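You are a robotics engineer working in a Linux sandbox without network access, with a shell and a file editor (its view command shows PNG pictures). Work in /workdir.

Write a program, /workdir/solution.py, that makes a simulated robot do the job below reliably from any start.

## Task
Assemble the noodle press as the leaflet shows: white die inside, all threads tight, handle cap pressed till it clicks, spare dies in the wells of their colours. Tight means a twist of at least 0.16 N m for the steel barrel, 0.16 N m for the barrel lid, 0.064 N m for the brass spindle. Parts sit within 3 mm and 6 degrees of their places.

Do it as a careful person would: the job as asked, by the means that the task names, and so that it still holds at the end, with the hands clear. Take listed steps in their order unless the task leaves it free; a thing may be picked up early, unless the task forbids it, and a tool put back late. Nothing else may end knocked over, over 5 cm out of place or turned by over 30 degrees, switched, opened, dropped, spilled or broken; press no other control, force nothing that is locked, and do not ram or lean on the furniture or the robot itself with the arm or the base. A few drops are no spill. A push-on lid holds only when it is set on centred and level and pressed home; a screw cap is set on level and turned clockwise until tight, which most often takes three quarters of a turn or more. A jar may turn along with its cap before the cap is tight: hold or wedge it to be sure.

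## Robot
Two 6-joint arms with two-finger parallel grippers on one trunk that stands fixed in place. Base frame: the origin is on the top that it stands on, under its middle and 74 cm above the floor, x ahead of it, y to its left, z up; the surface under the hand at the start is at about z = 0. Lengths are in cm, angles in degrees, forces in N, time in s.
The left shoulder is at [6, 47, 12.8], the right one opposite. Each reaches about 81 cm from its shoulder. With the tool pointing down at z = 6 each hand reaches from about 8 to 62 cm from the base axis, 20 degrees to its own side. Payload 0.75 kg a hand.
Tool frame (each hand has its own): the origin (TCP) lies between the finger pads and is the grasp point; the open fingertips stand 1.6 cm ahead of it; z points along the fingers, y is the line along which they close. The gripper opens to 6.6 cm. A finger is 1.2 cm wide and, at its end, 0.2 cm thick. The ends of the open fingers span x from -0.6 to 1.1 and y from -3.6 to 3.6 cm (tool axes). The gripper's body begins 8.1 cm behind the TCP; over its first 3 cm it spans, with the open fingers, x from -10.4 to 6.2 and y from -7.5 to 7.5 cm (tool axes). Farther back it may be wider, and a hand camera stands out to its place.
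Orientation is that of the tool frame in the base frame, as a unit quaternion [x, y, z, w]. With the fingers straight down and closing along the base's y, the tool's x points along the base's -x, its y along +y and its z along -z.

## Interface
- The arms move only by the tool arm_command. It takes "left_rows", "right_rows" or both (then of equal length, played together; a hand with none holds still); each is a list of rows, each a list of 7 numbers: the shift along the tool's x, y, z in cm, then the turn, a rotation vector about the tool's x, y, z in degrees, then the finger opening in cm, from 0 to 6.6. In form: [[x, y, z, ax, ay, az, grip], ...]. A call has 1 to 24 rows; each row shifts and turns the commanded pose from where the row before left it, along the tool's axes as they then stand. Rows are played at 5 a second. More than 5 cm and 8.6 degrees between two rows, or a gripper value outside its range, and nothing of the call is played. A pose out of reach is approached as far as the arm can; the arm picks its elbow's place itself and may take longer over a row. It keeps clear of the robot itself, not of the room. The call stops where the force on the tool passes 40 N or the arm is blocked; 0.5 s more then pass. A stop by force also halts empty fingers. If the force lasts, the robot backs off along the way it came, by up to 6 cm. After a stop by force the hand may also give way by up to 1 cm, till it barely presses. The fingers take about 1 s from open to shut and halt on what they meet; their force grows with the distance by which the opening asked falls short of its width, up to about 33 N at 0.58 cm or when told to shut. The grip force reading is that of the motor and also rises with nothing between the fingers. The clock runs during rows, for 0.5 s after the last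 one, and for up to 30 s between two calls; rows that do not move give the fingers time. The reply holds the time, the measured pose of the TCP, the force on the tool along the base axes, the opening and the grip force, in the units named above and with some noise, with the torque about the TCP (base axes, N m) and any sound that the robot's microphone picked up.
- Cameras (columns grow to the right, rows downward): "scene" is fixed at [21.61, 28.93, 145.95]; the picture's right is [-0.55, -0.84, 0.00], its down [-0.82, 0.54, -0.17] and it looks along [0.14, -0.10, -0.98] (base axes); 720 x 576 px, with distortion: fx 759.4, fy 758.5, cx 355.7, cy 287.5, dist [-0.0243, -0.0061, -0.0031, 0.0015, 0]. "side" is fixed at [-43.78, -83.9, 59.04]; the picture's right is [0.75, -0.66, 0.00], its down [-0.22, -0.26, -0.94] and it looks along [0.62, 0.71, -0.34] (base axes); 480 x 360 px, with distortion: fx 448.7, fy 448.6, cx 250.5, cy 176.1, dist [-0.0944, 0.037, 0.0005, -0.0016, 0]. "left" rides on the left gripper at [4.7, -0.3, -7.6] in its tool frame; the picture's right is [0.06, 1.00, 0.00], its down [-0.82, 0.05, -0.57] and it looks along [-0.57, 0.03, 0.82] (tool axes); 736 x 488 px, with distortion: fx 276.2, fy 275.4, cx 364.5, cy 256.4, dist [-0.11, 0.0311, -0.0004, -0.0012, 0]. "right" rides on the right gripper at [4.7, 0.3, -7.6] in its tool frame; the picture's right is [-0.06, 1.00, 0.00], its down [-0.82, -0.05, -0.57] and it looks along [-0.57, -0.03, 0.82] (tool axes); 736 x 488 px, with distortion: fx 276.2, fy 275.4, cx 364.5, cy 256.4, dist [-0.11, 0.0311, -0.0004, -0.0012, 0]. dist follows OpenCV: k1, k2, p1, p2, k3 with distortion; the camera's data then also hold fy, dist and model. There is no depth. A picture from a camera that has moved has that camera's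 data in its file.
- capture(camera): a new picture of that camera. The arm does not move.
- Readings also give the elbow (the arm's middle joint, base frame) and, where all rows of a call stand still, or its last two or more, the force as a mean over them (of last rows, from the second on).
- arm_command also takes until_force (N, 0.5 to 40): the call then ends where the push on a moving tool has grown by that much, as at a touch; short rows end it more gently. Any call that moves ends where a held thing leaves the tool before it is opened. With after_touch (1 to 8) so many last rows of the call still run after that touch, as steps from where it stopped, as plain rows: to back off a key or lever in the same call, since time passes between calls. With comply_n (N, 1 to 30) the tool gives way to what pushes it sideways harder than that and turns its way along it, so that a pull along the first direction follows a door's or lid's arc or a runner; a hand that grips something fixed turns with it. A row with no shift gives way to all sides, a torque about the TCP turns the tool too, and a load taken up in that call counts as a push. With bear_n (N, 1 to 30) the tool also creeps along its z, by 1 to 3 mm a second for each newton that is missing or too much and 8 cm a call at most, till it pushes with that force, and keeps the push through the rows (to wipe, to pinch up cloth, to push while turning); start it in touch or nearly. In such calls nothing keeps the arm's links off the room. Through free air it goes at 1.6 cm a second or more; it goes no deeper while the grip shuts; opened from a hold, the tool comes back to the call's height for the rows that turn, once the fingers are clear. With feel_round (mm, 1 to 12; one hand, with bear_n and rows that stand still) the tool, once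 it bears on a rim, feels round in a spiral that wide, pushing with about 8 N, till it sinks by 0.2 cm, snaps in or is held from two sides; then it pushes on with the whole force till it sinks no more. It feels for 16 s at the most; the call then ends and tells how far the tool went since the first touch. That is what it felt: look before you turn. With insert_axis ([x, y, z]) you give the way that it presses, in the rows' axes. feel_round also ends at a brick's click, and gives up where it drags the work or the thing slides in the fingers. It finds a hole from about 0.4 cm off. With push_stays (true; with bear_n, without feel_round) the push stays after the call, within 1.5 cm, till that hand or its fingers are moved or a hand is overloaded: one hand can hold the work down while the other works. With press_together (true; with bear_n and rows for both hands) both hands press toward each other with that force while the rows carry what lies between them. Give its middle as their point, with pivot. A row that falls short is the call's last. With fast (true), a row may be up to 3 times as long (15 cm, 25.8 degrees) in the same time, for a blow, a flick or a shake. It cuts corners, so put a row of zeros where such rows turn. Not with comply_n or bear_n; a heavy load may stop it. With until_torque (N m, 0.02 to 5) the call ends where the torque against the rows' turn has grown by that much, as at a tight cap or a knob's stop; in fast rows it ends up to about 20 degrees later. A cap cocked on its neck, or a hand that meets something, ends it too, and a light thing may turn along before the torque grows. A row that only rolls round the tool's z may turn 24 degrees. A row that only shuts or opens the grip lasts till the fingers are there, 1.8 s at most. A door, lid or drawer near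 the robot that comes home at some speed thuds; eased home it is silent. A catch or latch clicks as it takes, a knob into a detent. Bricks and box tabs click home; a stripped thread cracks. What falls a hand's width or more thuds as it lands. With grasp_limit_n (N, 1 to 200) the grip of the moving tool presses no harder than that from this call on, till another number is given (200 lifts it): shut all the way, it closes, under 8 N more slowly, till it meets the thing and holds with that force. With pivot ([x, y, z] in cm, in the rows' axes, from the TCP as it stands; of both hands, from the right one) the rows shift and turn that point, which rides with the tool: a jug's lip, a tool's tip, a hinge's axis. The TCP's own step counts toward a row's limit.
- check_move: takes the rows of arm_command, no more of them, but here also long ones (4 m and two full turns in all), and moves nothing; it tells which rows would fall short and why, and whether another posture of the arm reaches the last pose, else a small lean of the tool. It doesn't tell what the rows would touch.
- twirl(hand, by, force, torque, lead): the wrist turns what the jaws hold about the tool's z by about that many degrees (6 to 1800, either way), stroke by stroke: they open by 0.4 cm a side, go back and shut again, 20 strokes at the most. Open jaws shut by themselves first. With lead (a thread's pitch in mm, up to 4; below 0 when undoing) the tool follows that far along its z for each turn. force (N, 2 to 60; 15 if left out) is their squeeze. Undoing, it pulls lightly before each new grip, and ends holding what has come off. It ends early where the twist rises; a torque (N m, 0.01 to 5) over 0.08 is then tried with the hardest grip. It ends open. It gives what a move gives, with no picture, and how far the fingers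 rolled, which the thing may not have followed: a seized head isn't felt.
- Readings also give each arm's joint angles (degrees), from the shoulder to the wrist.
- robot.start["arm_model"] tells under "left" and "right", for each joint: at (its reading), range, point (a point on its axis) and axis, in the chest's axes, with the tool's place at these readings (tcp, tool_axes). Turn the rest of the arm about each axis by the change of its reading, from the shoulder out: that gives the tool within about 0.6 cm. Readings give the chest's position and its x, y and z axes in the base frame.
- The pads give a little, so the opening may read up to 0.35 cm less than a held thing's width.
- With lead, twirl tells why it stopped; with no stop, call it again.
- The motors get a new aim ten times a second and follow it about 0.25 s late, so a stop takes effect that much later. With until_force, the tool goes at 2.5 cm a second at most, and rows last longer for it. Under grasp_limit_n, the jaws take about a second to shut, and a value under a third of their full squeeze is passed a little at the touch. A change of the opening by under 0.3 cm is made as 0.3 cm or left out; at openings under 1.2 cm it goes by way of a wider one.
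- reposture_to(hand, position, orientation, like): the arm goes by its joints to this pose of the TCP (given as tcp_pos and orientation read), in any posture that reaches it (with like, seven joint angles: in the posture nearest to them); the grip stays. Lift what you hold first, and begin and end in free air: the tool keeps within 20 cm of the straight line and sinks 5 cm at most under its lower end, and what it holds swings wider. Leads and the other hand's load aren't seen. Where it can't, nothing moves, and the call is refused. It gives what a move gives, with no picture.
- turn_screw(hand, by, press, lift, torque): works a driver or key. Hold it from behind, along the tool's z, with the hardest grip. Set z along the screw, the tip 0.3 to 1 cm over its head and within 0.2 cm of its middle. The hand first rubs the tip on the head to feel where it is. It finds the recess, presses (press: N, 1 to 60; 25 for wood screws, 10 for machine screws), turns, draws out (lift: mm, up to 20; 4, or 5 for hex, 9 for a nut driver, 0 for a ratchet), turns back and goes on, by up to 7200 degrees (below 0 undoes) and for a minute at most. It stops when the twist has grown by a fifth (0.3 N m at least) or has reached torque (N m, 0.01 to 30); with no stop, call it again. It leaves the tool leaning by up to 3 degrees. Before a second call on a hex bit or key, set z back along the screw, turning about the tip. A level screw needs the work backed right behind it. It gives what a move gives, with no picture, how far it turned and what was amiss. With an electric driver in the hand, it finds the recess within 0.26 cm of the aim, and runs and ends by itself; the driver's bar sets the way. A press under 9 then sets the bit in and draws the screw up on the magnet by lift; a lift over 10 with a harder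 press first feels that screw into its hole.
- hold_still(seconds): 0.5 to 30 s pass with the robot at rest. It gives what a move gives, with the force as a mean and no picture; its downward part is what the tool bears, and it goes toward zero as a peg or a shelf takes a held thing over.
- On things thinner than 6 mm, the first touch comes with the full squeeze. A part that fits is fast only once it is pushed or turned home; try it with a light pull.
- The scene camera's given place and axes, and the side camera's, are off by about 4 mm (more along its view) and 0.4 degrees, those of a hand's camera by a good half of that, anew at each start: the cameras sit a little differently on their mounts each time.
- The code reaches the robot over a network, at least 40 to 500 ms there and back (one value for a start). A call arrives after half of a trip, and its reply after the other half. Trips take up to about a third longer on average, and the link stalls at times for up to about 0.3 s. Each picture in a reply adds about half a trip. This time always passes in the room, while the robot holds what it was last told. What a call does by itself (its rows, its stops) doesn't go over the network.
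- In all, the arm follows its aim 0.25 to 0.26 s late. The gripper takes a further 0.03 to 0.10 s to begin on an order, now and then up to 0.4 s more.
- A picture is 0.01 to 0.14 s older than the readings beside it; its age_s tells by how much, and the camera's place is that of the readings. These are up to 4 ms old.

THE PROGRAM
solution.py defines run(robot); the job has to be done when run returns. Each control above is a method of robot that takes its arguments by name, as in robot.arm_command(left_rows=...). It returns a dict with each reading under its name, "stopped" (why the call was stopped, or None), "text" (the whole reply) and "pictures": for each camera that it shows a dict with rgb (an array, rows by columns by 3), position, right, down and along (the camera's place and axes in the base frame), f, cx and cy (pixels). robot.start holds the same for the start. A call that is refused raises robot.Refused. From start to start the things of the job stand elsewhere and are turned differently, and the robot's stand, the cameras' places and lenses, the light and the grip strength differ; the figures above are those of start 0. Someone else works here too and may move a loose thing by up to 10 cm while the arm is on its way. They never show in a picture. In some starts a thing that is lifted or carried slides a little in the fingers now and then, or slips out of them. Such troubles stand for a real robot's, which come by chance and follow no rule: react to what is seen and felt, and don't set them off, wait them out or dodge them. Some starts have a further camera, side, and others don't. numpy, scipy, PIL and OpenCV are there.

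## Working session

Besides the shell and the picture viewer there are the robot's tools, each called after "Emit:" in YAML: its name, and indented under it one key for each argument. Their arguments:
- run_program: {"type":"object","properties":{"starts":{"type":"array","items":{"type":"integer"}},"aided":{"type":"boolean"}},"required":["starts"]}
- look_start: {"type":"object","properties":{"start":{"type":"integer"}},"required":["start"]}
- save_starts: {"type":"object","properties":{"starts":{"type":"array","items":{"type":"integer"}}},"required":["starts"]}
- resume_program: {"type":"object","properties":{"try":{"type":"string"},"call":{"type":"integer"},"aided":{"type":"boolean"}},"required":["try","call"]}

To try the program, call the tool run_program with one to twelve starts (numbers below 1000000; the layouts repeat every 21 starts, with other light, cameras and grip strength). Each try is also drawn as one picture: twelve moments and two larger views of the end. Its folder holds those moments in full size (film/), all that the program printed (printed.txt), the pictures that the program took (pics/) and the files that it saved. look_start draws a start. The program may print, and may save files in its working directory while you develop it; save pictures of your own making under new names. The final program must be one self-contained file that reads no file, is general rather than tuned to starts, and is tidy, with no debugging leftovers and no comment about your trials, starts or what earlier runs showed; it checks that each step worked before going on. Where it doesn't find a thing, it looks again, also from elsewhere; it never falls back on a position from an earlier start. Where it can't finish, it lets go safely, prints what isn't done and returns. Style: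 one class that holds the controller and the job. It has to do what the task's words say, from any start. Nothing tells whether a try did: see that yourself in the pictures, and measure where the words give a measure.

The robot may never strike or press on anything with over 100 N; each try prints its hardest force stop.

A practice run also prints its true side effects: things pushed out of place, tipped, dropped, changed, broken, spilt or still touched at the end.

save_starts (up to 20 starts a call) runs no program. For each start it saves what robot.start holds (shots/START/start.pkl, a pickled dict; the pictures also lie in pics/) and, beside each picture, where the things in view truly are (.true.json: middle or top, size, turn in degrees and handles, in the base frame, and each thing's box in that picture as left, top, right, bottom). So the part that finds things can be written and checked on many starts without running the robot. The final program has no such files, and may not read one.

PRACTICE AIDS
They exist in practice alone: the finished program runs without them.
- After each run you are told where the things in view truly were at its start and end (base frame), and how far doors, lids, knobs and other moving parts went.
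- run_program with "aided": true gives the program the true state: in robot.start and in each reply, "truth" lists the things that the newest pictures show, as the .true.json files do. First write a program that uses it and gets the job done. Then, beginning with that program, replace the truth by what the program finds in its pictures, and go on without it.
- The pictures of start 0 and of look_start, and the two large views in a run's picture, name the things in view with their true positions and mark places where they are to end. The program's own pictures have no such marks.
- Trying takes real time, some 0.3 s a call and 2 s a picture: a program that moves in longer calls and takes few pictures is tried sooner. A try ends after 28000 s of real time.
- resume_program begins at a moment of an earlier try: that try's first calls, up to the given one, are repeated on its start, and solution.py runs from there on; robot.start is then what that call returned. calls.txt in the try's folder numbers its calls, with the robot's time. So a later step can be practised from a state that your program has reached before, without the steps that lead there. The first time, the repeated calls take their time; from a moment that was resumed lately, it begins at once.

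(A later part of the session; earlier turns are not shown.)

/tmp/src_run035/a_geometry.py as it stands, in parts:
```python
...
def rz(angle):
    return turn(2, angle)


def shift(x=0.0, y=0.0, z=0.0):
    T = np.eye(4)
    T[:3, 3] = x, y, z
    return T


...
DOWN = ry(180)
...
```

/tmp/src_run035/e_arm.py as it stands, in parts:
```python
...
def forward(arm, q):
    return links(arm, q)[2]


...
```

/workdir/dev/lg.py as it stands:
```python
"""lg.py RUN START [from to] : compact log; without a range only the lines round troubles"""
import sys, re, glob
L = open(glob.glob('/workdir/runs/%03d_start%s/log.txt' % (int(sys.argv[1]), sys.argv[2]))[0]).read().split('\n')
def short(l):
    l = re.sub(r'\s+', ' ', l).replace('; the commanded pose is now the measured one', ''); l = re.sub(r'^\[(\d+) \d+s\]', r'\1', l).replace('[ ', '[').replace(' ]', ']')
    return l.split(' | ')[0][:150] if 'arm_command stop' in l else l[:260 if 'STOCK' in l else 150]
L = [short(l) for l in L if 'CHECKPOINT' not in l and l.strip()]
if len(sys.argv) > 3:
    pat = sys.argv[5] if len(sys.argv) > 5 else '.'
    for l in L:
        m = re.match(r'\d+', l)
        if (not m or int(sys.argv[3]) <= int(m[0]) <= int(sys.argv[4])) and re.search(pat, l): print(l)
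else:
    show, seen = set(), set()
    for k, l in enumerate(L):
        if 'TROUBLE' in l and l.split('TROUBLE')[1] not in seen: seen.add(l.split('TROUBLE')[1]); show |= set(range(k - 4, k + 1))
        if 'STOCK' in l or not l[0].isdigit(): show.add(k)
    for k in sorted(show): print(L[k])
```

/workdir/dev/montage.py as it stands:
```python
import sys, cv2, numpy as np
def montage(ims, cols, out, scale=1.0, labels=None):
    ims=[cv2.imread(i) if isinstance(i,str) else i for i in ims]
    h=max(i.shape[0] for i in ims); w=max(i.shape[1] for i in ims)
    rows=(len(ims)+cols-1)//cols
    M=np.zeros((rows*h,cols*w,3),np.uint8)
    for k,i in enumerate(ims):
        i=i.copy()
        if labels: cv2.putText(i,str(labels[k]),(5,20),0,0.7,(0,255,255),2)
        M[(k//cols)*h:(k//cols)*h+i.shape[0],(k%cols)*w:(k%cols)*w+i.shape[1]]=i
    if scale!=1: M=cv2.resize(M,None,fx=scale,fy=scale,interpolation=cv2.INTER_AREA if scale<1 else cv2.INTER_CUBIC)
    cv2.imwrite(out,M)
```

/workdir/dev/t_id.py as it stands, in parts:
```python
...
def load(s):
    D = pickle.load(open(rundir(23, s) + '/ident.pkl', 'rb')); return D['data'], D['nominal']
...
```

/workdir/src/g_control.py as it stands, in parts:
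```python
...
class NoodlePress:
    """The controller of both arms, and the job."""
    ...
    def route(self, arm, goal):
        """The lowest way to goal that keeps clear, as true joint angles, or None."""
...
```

```bash
cd /workdir; cat src/e_arm.py; cat > /tmp/x.py <<'E'
import pickle, glob, numpy as np
np.set_printoptions(precision=2, suppress=True, linewidth=200)
for s in sorted(glob.glob('/workdir/shots/*/start.pkl'), key=lambda p:int(p.split('/')[-2])):
    d = pickle.load(open(s,'rb'))
    print(s.split('/')[-2], d['left_tcp_pos'], d['left_joint angles'], '|', d['right_tcp_pos'], d['right_joint angles'], d['chest position'])
E
python3 /tmp/x.py; ls runs | tail -12; cat runs/036_*71*/calls.txt; cat runs/036_*71*/printed.txt
```

```text
# ---------------------------------------------------------------- arm and hand

OPEN = 6.6
TIPS = 1.6              # how far the fingertips stand ahead of the TCP
LOWEST = np.array([-130, -60, 11, -100, 14, -168])
HIGHEST = np.array([130, 77, 152, 100, 120, 168])
STIFFNESS = np.array([43, 265, 227, 10.4, 37, 10.4]) * 100 * np.radians(1) ** 2     # N cm a degree, for each degree

# How far an arm's joints, its camera's mount and its base may be off what is read.
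DOUBTS = (2, 1.5, 1.5, 4, 4, 4), (0.13, 0.13, 0.28, 0.2, 0.2, 0.2), (0.25, 0.25, 0.2, 0.4, 0.4, 0.01)

# Corners of a shut finger, on the side of +y.
FINGER = np.array([(-0.3, 0, 1.6), (0.9, 0, 1.6), (-0.3, 0.3, 1.6), (0.9, 0.3, 1.6),
                   (-2.8, 0, -5.5), (2.8, 0, -5.5), (-2.8, 4.2, -5.5), (2.8, 4.2, -5.5),
                   (-2.8, 0, -8.1), (2.8, 0, -8.1), (-2.8, 4.2, -8.1), (2.8, 4.2, -8.1)])


def links(arm, q):
    """Poses of elbow, wrist and tool at the joint angles q."""
    q = np.moveaxis(q, -1, 0)
    elbow = arm.root @ rz(q[0]) @ ry(q[1]) @ shift(z=arm.lengths[0])
    wrist = elbow @ ry(q[2]) @ shift(z=arm.lengths[1])
    return elbow, wrist, wrist @ rz(q[3]) @ ry(q[4]) @ rz(q[5]) @ shift(z=arm.lengths[2])


def forward(arm, q):
    return links(arm, q)[2]


def inverse(arm, T):
    """Joint angles of a tool pose, with the elbow up; a pose out of reach gets a straight arm."""
    upper, fore, hand = arm.lengths
    T = inv(arm.root) @ T
    way = T[..., :3, 3] - hand * T[..., :3, 2]
    elbow = np.arccos(np.clip((norm(way) ** 2 - upper ** 2 - fore ** 2) / (2 * upper * fore), -1, 1))
    lift = np.arctan2(norm(way[..., :2]), way[..., 2]) - np.arctan2(fore * np.sin(elbow), upper + fore * np.cos(elbow))
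    rest = ry(-np.degrees(lift + elbow)) @ rz(-heading(way)) @ T
    return np.degrees(np.stack([np.radians(heading(way)), lift, elbow, np.arctan2(rest[..., 1, 2], rest[..., 0, 2]),
                                np.arccos(np.clip(rest[..., 2, 2], -1, 1)),
                                np.arctan2(rest[..., 2, 1], -rest[..., 2, 0])], -1))


def bend(arm, T):
    """The elbow's angle as it is read at a true tool pose; the straighter it is, the less the tool keeps its height."""
    return inverse(arm, T)[..., 2] - arm.offset[2]


def strain(arm, T):
    """How awkward a true tool pose is for the arm; infinite where it is out of reach."""
    q = inverse(arm, T) - arm.offset
    room = np.minimum(q - LOWEST, HIGHEST - q)
    cost = (np.maximum(1 - room / [20, 10, 16, 60, 20, 40], 0) ** 2).sum(-1)
    return np.where((room > 0).all(-1), cost, np.inf)


def block(corner, other, spacing):
    return np.array(list(product(*[np.linspace(a, b, int(np.ceil(abs(b - a) / spacing)) + 1)
                                   for a, b in zip(corner, other)])))


def hand_balls(width):
    """Balls (x, y, z, radius) that fill the hand, in the tool frame, with a margin that grows from the tips back."""
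    finger = []
    for z in (1.5, 1.1, 0.5, -0.3, -1.3, -2.5, -4, -5.5, -7):
        low, high, thick = (np.interp(-z, [-TIPS, 5.5], FINGER[rows, axis]) for rows, axis in (([0, 4], 0), ([1, 5], 0), ([2, 6], 1)))
        radius = min(thick / 2, TIPS - z, 1.0)
        for x, y in product(np.linspace(low + radius, high - radius, 3), (radius, thick - radius)):
            finger.append((x, y + width / 2, z, radius))
    body = np.vstack([block((-2.2, -4.2, -9.4), (2.2, 4.2, -12), 2.2), block((-9.1, -1.2, -9.6), (-4, 1.2, -12), 2.6),
                      block((4.9, -0.8, -7.6), (4.9, 0.8, -9), 2), [(0, -6.5, -9.4), (0, 6.5, -9.4)]])
    wrist = [(0, 0, z, 3.8) for z in (-14, -17, -20)]
    balls = np.vstack([finger, np.array(finger) * [1, -1, 1, 1], np.c_[body, np.full(len(body), 1.4)], wrist])
    balls[:, 3] += np.clip(0.05 * (1 - balls[:, 2]), 0, 0.5)
    return balls


def finger_mask(view, width):
    """Which pixels of a hand's camera, posed in the tool frame, are free of the fingers."""
    free = np.ones(view.free.shape, np.uint8)
    for side in (-1, 1):
        points = (FINGER + [0, width / 2, 0]) * [1, side, 1]
        points = np.vstack([np.linspace(a, b, 16) for a, b in product(points[:4], points[4:])])
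        local = apply(inv(view.T), points)
        uv = pixels(view, points[norm(local[:, :2]) < 3 * local[:, 2]])
        cv2.fillConvexPoly(free, cv2.convexHull(uv.astype(np.int32)), 0)
    return cv2.erode(free, np.ones((5, 5), np.uint8))


def trail(q, play):
    """How far the joints' aims have to lead their angles; play runs from -1 to 1 with the way each joint turns."""
    load = 43 * np.sin(np.radians(q[1])) + 30 * np.sin(np.radians(q[1] + q[2]))
    sag = np.array([0, 0.79 - 0.0272 * load, 0, 0, 0, 0])
    return sag + play * np.array([0.15, 0.37 + 0.0139 * load, 0.41, 0.24, 0.26, 0.22])


def joint_line(a, b):
    return np.linspace(a, b, int(np.abs((b - a) * [1, 1, 1, 0.5, 0.5, 0.3]).max() / 1.2) + 2)


def straight_line(arm, A, B):
    step = step_of(inv(A) @ B)
    count = int(max(norm(step[:3]) / 0.5, norm(step[3:]) / 2)) + 2
    return inverse(arm, np.array([A @ nudge(share * step) for share in np.linspace(0, 1, count)]))
0 [42.89, 31.83, 22.58] [22.4, 8.1, 0.0, 80.2, -0.1, 92.4, 22.3] | [35.05, -5.06, 22.33] [55.3, 36.9, 0.0, 35.5, 0.0, 108.5, 55.1] [0.01, -0.02, 12.8]
1 [32.25, 26.66, 29.73] [37.7, -3.4, 0.0, 80.7, 0.1, 103.3, 37.7] | [28.18, -7.0, 27.22] [61.0, 23.6, 0.0, 48.3, 0.0, 108.8, 61.0] [0.01, -0.0, 12.8]
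2 [42.97, 31.34, 22.52] [22.9, 8.7, 0.0, 79.5, 0.1, 92.5, 22.8] | [34.93, -5.89, 22.37] [54.9, 33.8, 0.0, 40.8, 0.0, 106.2, 54.8] [0.01, -0.01, 12.79]
3 [39.85, 29.88, 22.64] [26.9, 4.2, 0.0, 85.2, -0.1, 91.2, 26.8] | [35.11, -4.81, 22.34] [55.4, 37.8, 0.0, 33.9, 0.1, 109.2, 55.3] [0.01, -0.01, 12.81]
4 [34.33, 23.98, 22.56] [39.1, 1.6, 0.0, 88.6, -0.1, 90.5, 39.0] | [33.24, -12.3, 22.49] [51.9, 17.1, 0.0, 67.7, 0.0, 96.0, 51.8] [-0.02, -0.0, 12.8]
5 [32.7, 13.68, 27.74] [51.3, 16.0, 0.0, 59.2, 0.0, 105.6, 51.2] | [33.67, -10.98, 22.5] [52.5, 20.0, 0.0, 63.3, 0.0, 97.4, 52.3] [0.01, -0.02, 12.79]
6 [36.25, 29.44, 24.81] [30.1, -1.3, 0.0, 87.7, 0.0, 94.2, 30.1] | [35.01, -5.36, 22.31] [55.1, 35.6, 0.0, 37.8, 0.2, 107.5, 55.0] [-0.01, 0.0, 12.8]
7 [31.73, 15.83, 26.66] [50.5, 10.1, 0.0, 69.6, -0.1, 100.8, 50.6] | [33.99, -9.9, 22.48] [53.0, 22.4, 0.0, 59.6, 0.0, 98.6, 52.9] [0.0, -0.01, 12.81]
8 [30.27, 18.35, 26.28] [49.7, 4.0, 0.0, 78.5, 0.0, 98.1, 49.7] | [28.87, -2.96, 25.94] [62.5, 36.9, 0.0, 28.1, 0.1, 115.9, 62.4] [0.01, -0.0, 12.79]
9 [29.03, 20.4, 28.23] [49.1, -0.2, 0.0, 79.8, 0.0, 100.9, 49.1] | [28.8, -3.94, 27.23] [62.1, 35.0, 0.0, 28.7, 0.0, 117.0, 62.1] [-0.0, -0.0, 12.79]
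10 [37.51, 24.68, 22.58] [35.3, 5.6, 0.0, 83.5, 0.0, 91.6, 35.4] | [28.22, -6.84, 25.87] [61.1, 22.9, 0.0, 52.1, -0.1, 105.8, 61.0] [0.0, 0.0, 12.8]
11 [30.89, 17.44, 29.2] [49.9, 7.4, 0.0, 68.4, 0.0, 104.9, 49.8] | [33.22, -12.26, 22.46] [51.9, 17.1, 0.0, 67.7, 0.0, 96.0, 51.8] [0.0, 0.02, 12.79]
12 [29.37, 19.85, 29.98] [49.3, 1.9, 0.0, 73.9, 0.1, 104.8, 49.3] | [33.77, -10.78, 22.45] [52.6, 20.5, 0.0, 62.5, -0.1, 97.7, 52.4] [0.0, -0.0, 12.81]
13 [30.39, 28.8, 26.06] [36.7, -9.9, 0.0, 94.8, 0.0, 95.6, 36.6] | [28.57, -5.03, 26.82] [61.7, 29.4, 0.0, 39.5, 0.1, 111.9, 61.5] [-0.01, -0.0, 12.81]
14 [31.29, 27.78, 30.78] [37.2, -5.8, 0.0, 81.3, 0.0, 104.9, 37.1] | [34.47, -8.08, 22.37] [53.8, 27.2, 0.0, 52.0, 0.0, 101.5, 53.7] [0.01, 0.01, 12.81]
15 [32.15, 14.83, 22.57] [50.9, 11.3, 0.0, 75.8, 0.0, 93.5, 50.8] | [33.44, -11.81, 22.47] [52.1, 18.1, 0.0, 66.2, 0.0, 96.4, 52.0] [0.01, -0.01, 12.8]
16 [30.67, 17.78, 28.58] [49.8, 6.4, 0.0, 71.0, 0.0, 103.4, 49.8] | [34.56, -7.82, 22.45] [53.9, 28.0, 0.0, 50.6, 0.0, 102.2, 53.7] [-0.01, -0.0, 12.79]
17 [31.94, 15.34, 22.57] [50.7, 10.2, 0.0, 77.4, -0.1, 93.1, 50.6] | [32.17, -14.8, 22.5] [50.9, 11.4, 0.0, 75.9, 0.0, 93.5, 50.7] [-0.01, 0.0, 12.81]
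18 [39.68, 33.22, 24.86] [22.2, 1.4, 0.0, 84.4, 0.0, 94.9, 22.2] | [28.7, -4.24, 25.21] [62.0, 30.2, 0.0, 41.6, 0.0, 109.1, 61.9] [-0.01, 0.0, 12.81]
19 [37.84, 29.08, 26.44] [29.4, 2.0, 0.0, 80.6, -0.1, 98.0, 29.4] | [33.72, -10.8, 22.51] [52.6, 20.4, 0.0, 62.6, 0.0, 97.6, 52.4] [0.0, -0.01, 12.79]
20 [35.32, 22.53, 22.55] [39.9, 4.8, 0.0, 84.6, -0.1, 91.3, 39.9] | [33.92, -10.23, 22.49] [52.8, 21.8, 0.0, 60.5, 0.0, 98.4, 52.7] [-0.01, 0.0, 12.78]
21 [29.95, 29.27, 32.26] [36.6, -8.8, 0.0, 81.6, -0.1, 107.7, 36.4] | [28.86, -2.89, 24.43] [62.6, 34.1, 0.0, 36.2, 0.0, 110.6, 62.4] [-0.0, -0.01, 12.79]
22 [33.45, 25.16, 22.63] [38.5, -1.2, 0.0, 91.9, 0.0, 90.0, 38.4] | [34.86, -6.38, 22.35] [54.6, 32.2, 0.0, 43.7, 0.0, 104.9, 54.5] [-0.01, -0.02, 12.8]
23 [30.03, 18.79, 26.32] [49.6, 3.1, 0.0, 79.6, 0.1, 98.0, 49.5] | [34.27, -8.91, 22.43] [53.4, 25.0, 0.0, 55.5, 0.0, 100.2, 53.4] [-0.0, -0.01, 12.79]
24 [28.18, 21.55, 31.53] [49.0, -1.5, 0.0, 75.0, -0.1, 107.0, 49.0] | [35.21, -3.75, 22.33] [55.9, 43.2, 0.0, 23.8, 0.1, 113.9, 55.8] [0.01, -0.01, 12.78]
25 [40.66, 28.34, 22.51] [28.3, 7.2, 0.0, 81.6, -0.1, 92.0, 28.3] | [33.34, -11.92, 22.5] [52.1, 17.9, 0.0, 66.5, -0.1, 96.3, 52.0] [0.0, -0.0, 12.8]
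26 [32.93, 13.12, 26.39] [51.5, 16.5, 0.0, 61.0, 0.0, 103.2, 51.4] | [26.78, -11.16, 27.91] [59.9, 12.9, 0.0, 63.2, 0.1, 104.5, 59.7] [0.02, -0.0, 12.81]
27 [40.49, 29.16, 22.58] [27.4, 6.1, 0.0, 82.9, 0.0, 91.7, 27.2] | [29.0, -0.63, 22.32] [63.6, 40.4, 0.0, 29.1, 0.1, 111.4, 63.4] [0.01, -0.0, 12.79]
28 [32.8, 13.38, 22.49] [51.4, 14.6, 0.0, 71.3, 0.0, 94.8, 51.4] | [33.16, -12.4, 22.51] [51.9, 16.7, 0.0, 68.2, 0.0, 95.7, 51.8] [-0.01, 0.0, 12.81]
29 [34.06, 24.24, 22.63] [39.0, 0.7, 0.0, 89.5, 0.1, 90.4, 38.9] | [34.22, -9.15, 22.4] [53.2, 24.5, 0.0, 56.3, 0.1, 99.9, 53.1] [-0.01, -0.02, 12.79]
30 [37.02, 19.6, 22.55] [41.5, 11.2, 0.0, 76.1, 0.0, 93.5, 41.5] | [34.58, -7.76, 22.4] [53.9, 28.1, 0.0, 50.5, 0.0, 102.2, 53.7] [-0.0, 0.01, 12.79]
31 [32.53, 14.14, 24.98] [51.1, 13.5, 0.0, 68.1, 0.0, 99.1, 51.1] | [28.07, -7.47, 25.41] [60.9, 21.0, 0.0, 56.1, -0.1, 103.7, 60.8] [0.01, 0.01, 12.82]
32 [37.03, 19.56, 22.58] [41.5, 11.2, 0.0, 76.0, -0.1, 93.4, 41.5] | [34.13, -9.48, 22.42] [53.1, 23.7, 0.0, 57.7, 0.0, 99.5, 53.0] [-0.02, 0.01, 12.82]
33 [29.71, 19.34, 27.46] [49.4, 2.1, 0.0, 78.6, 0.0, 100.0, 49.3] | [34.16, -9.32, 22.41] [53.3, 24.0, 0.0, 57.2, -0.1, 99.5, 53.1] [-0.0, -0.01, 12.79]
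34 [37.67, 38.36, 22.67] [15.2, -5.6, 0.0, 96.7, 0.0, 89.4, 15.1] | [28.84, -2.58, 22.39] [62.7, 32.6, 0.0, 42.9, 0.2, 105.3, 62.6] [0.01, 0.01, 12.81]
35 [35.34, 22.4, 22.63] [40.0, 4.9, 0.0, 84.4, 0.1, 91.3, 39.9] | [28.44, -5.77, 27.68] [61.4, 28.1, 0.0, 40.1, 0.1, 112.6, 61.3] [0.01, 0.02, 12.81]
36 [32.24, 14.66, 22.58] [50.9, 11.7, 0.0, 75.3, 0.1, 93.6, 50.9] | [33.41, -11.93, 25.11] [52.0, 18.8, 0.0, 60.0, 0.0, 101.9, 51.9] [0.0, -0.02, 12.79]
37 [31.75, 15.67, 22.58] [50.6, 9.5, 0.0, 78.4, 0.0, 92.8, 50.4] | [34.19, -9.32, 22.46] [53.2, 23.9, 0.0, 57.2, 0.0, 99.5, 53.2] [-0.01, -0.01, 12.78]
38 [30.77, 17.6, 29.51] [49.9, 7.3, 0.0, 67.9, 0.0, 105.6, 49.8] | [33.42, -11.69, 22.49] [52.2, 18.3, 0.0, 65.8, -0.1, 96.6, 52.1] [-0.01, 0.0, 12.78]
39 [29.87, 19.16, 25.92] [49.5, 2.2, 0.0, 81.4, -0.1, 97.0, 49.4] | [34.72, -7.08, 22.4] [54.3, 30.0, 0.0, 47.4, 0.0, 103.4, 54.2] [0.0, 0.01, 12.8]
50 [33.82, 24.6, 25.09] [38.8, 0.0, 0.0, 85.6, 0.1, 94.9, 38.7] | [34.69, -7.14, 22.33] [54.2, 30.0, 0.0, 47.6, 0.1, 103.5, 54.1] [-0.01, 0.0, 12.81]
71 [37.19, 27.07, 22.63] [32.5, 2.5, 0.0, 87.3, 0.1, 90.8, 32.5] | [35.48, -2.91, 20.28] [56.2, 51.9, 0.0, 11.1, 0.0, 119.9, 56.1] [0.01, 0.02, 12.82]
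92 [36.14, 21.02, 22.61] [40.7, 7.9, 0.0, 80.4, 0.1, 92.3, 40.6] | [34.96, -5.89, 22.32] [54.8, 33.9, 0.0, 40.9, 0.0, 106.2, 54.6] [-0.0, 0.0, 12.79]
113 [33.04, 25.65, 22.65] [38.2, -2.5, 0.0, 93.2, 0.1, 89.8, 38.2] | [35.22, -4.08, 22.27] [55.8, 41.5, 0.0, 27.2, 0.0, 112.3, 55.7] [0.01, -0.01, 12.8]
134 [37.24, 28.71, 22.65] [30.3, 0.9, 0.0, 89.3, 0.1, 90.4, 30.3] | [34.01, -9.93, 22.41] [52.9, 22.6, 0.0, 59.3, 0.1, 98.9, 52.8] [0.0, 0.0, 12.79]
155 [30.43, 18.12, 26.61] [49.7, 4.7, 0.0, 76.9, 0.1, 99.0, 49.7] | [35.0, -5.63, 22.33] [55.0, 34.7, 0.0, 39.4, 0.1, 106.8, 54.8] [0.0, -0.01, 12.8]
035_start21009
035_start21010
035_start21011
036_start105
036_start21000
036_start50
036_start63
036_start66
036_start71
036_start84
036_start87
036_start92
1 3.0 s arm_command
2 8.5 s arm_command
CRASH
real 7 robot 8 calls 2
```

```bash
cd /workdir/dev; cat off.py | head -60; cat ../runs/036_start71/printed.txt; ls ../runs/036_start71; python3 lg.py 036 71 | head -30; cat > /tmp/x.py <<'E'
import pickle, numpy as np
from off import *
np.set_printoptions(precision=2, suppress=True, linewidth=200)
d = pickle.load(open('/workdir/shots/71/start.pkl','rb'))
print(d['right_orientation'], d['text'][:1500] if 'text' in d else '')
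p = NoodlePress(Record(start=d))
arm = p.right
print(arm.q, arm.lengths, arm.shoulder)
goal = shift(*arm.shoulder[:2], 20) @ rz(14) @ shift(23) @ DOWN
path = p.route(arm, goal)
print(len(path))
for q in path[::6]:
    print(q, forward(arm,q)[:3,3])
E
PYTHONPATH=.:$PYTHONPATH python3 /tmp/x.py
```

```text
"""offline helpers: the sources plus loading of logged views"""
import glob, pickle, sys, time
exec(''.join(open(f).read() for f in sorted(glob.glob('/workdir/src/*.py')) + ['/workdir/dev/hooks.py']))
sys.path.insert(0, '/workdir/dev')
from montage import montage
np.set_printoptions(linewidth=200, suppress=True, precision=2)
def rundir(run, start=None): return sorted(glob.glob('/workdir/runs/%03d_start%s' % (run, '*' if start is None else start)))[0]
def obs(d, k):
    o = pickle.load(open('%s/obs/%03d.pkl' % (d, k), 'rb')); o['pic']['rgb'] = cv2.imdecode(o['pic']['rgb'], 1)
    v = make_view(o['pic']); v.T = o['T']; v.free = cv2.imdecode(o['free'], 0); v.o = Record(**o); v.rgb = o['pic']['rgb']; v.number = k; v.q = o['q']
    return v
def allobs(d, tag=None):
    out = []
    for f in sorted(glob.glob(d + '/obs/[0-9][0-9][0-9].pkl')):
        if tag is None or pickle.load(open(f, 'rb'))['tag'].startswith(tag): out.append(obs(d, int(f[-7:-4])))
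    return out
def end(d): return pickle.load(open(d + '/obs/end.pkl', 'rb'))
def known(v, *names): return [thing(k, T, n) for n, k, T in v.o.things if T is not None and (not names or n in names or k in names)]
def draw(v, things=(), hiders=(), box=None, size=None, mask=True, gain=1.0, spacing=4):
    img = np.clip(v.rgb[:, :, ::-1] * gain, 0, 255).astype(np.uint8).copy()
    if mask: cv2.drawContours(img, cv2.findContours(1 - v.free, cv2.RETR_LIST, cv2.CHAIN_APPROX_SIMPLE)[0], -1, (255, 0, 255), 1)
    uv = outline(v, things, hiders, spacing)[1] if things else np.zeros((0, 2))
    A = np.eye(3)[:2]
    if size:
        if box is None: box = (*(uv.min(0) + uv.max(0)) / 2, np.ptp(uv, axis=0).max() * 0.65 + 6) if len(uv) else (368, 244, 368)
        z = size / 2 / box[2]; A = np.array([[z, 0, size / 2 - z * box[0]], [0, z, size / 2 - z * box[1]]])
        img = cv2.warpAffine(img, A, (size, size), flags=cv2.INTER_CUBIC)
    for u in uv @ A[:, :2].T + A[:, 2]: cv2.circle(img, tuple((u * 16).round().astype(int).tolist()), 13, (0, 255, 0), -1, cv2.LINE_AA, 4)
    return img
def restored(run, start, name='stock'): return Dev(None, '%s/ck_%s.pkl' % (rundir(run, start), name), log=False)
CRASH
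real 7 robot 8 calls 2
calls.txt
film
film.png
log.txt
obs
pics
printed.txt
solution.py
 File "solution.py", line 1968, in run
 try: d.work()
 ~~~~~~^^
 File "solution.py", line 1843, in work
 self.get_bearings()
 ~~~~~~~~~~~~~~~~~^^
 File "solution.py", line 1942, in get_bearings
 super().get_bearings(); self.save('%d' % self.ncall)
 ~~~~~~~~~~~~~~~~~~~~^^
 File "solution.py", line 1294, in get_bearings
 self.withdraw()
 ~~~~~~~~~~~~~^^
 File "solution.py", line 1090, in withdraw
 self.park(arm)
 ~~~~~~~~~^^^^^
 File "solution.py", line 1084, in park
 self.travel(arm, shift(*arm.shoulder[:2], 20) @ rz(way) @ shift(23) @ DOWN)
 ~~~~~~~~~~~^^^^^^^^^^^^^^^^^^^^^^^^^^^^^^^^^^^^^^^^^^^^^^^^^^^^^^^^^^^^^^^^
 File "solution.py", line 1079, in travel
 if not self.reach(arm, goal):
 ~~~~~~~~~~^^^^^^^^^^^
 File "solution.py", line 1075, in reach
 raise Failure('the %s arm was %s' % (arm.side, stop))
<run_path>.Failure: the right arm was stopped in row 22 (right hand): the arm was blocked
[-0.001, 1.0, -0.021, -0.014] time: 0.0
left_tcp_pos: [37.19, 27.07, 22.63]
left_orientation: [-0.001, 1.0, 0.003, -0.005]
left_force: [0.3, -0.3, 0.0]
left_torque: [-0.02, -0.01, 0.0]
left_width: 6.6
left_gripper_force: 0.0
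left_joint angles: [32.5, 2.5, 0.0, 87.3, 0.1, 90.8, 32.5]
left_elbow: [12.11, 43.09, 42.52]
right_tcp_pos: [35.48, -2.91, 20.28]
right_orientation: [-0.001, 1.0, -0.021, -0.014]
right_force: [0.4, -0.2, -1.2]
right_torque: [-0.05, 0.01, 0.01]
right_width: 6.6
right_gripper_force: 0.1
right_joint angles: [56.2, 51.9, 0.0, 11.1, 0.0, 119.9, 56.1]
right_elbow: [21.19, -24.3, 26.6]
chest position: [0.01, 0.02, 12.82]
chest axes: [[1.0, 0.0004, 0.0], [-0.0004, 1.0, 0.0], [0.0, 0.0, 1.0]]
[ 56.23  63.09   0.    -0.01 119.8   56.12] [30.59 29.99 19.97] [  6.  -47.   12.8]
95
[ 56.23  63.09   0.    -0.01 119.8   56.12] [35.47 -2.93 20.27]
[ 56.23  59.6    6.82  -0.01 116.48  56.12] [35.38 -3.06 20.33]
[ 56.23  56.1   13.63  -0.01 113.16  56.12] [35.19 -3.34 20.3 ]
[ 54.59  52.29  19.49  -0.01 111.    53.93] [35.97 -4.85 20.94]
[ 51.3   47.    26.67  -0.01 108.89  49.56] [37.43 -7.78 22.14]
[ 48.01  41.7   33.85  -0.01 106.78  45.19] [ 38.51 -10.89  23.16]
[ 44.72  36.41  41.03  -0.01 104.66  40.81] [ 39.19 -14.14  23.98]
[ 41.43  31.12  48.21  -0.   102.55  36.44] [ 39.46 -17.47  24.58]
[ 38.13  25.83  55.38  -0.   100.44  32.07] [ 39.34 -20.83  24.95]
[34.84 20.53 62.56 -0.   98.33 27.69] [ 38.83 -24.14  25.08]
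[31.55 15.24 69.74 -0.   96.22 23.32] [ 37.96 -27.38  24.97]
[28.26  9.95 76.92 -0.   94.11 18.95] [ 36.73 -30.48  24.6 ]
[24.97  4.65 84.1  -0.   92.   14.58] [ 35.19 -33.41  23.97]
[21.68 -0.64 91.28 -0.   89.89 10.2 ] [ 33.38 -36.12  23.08]
[18.39 -5.93 98.45 -0.   87.78  5.83] [ 31.33 -38.58  21.93]
[ 15.1  -11.23 105.63  -0.    85.67   1.46] [ 29.1  -40.77  20.53]
```

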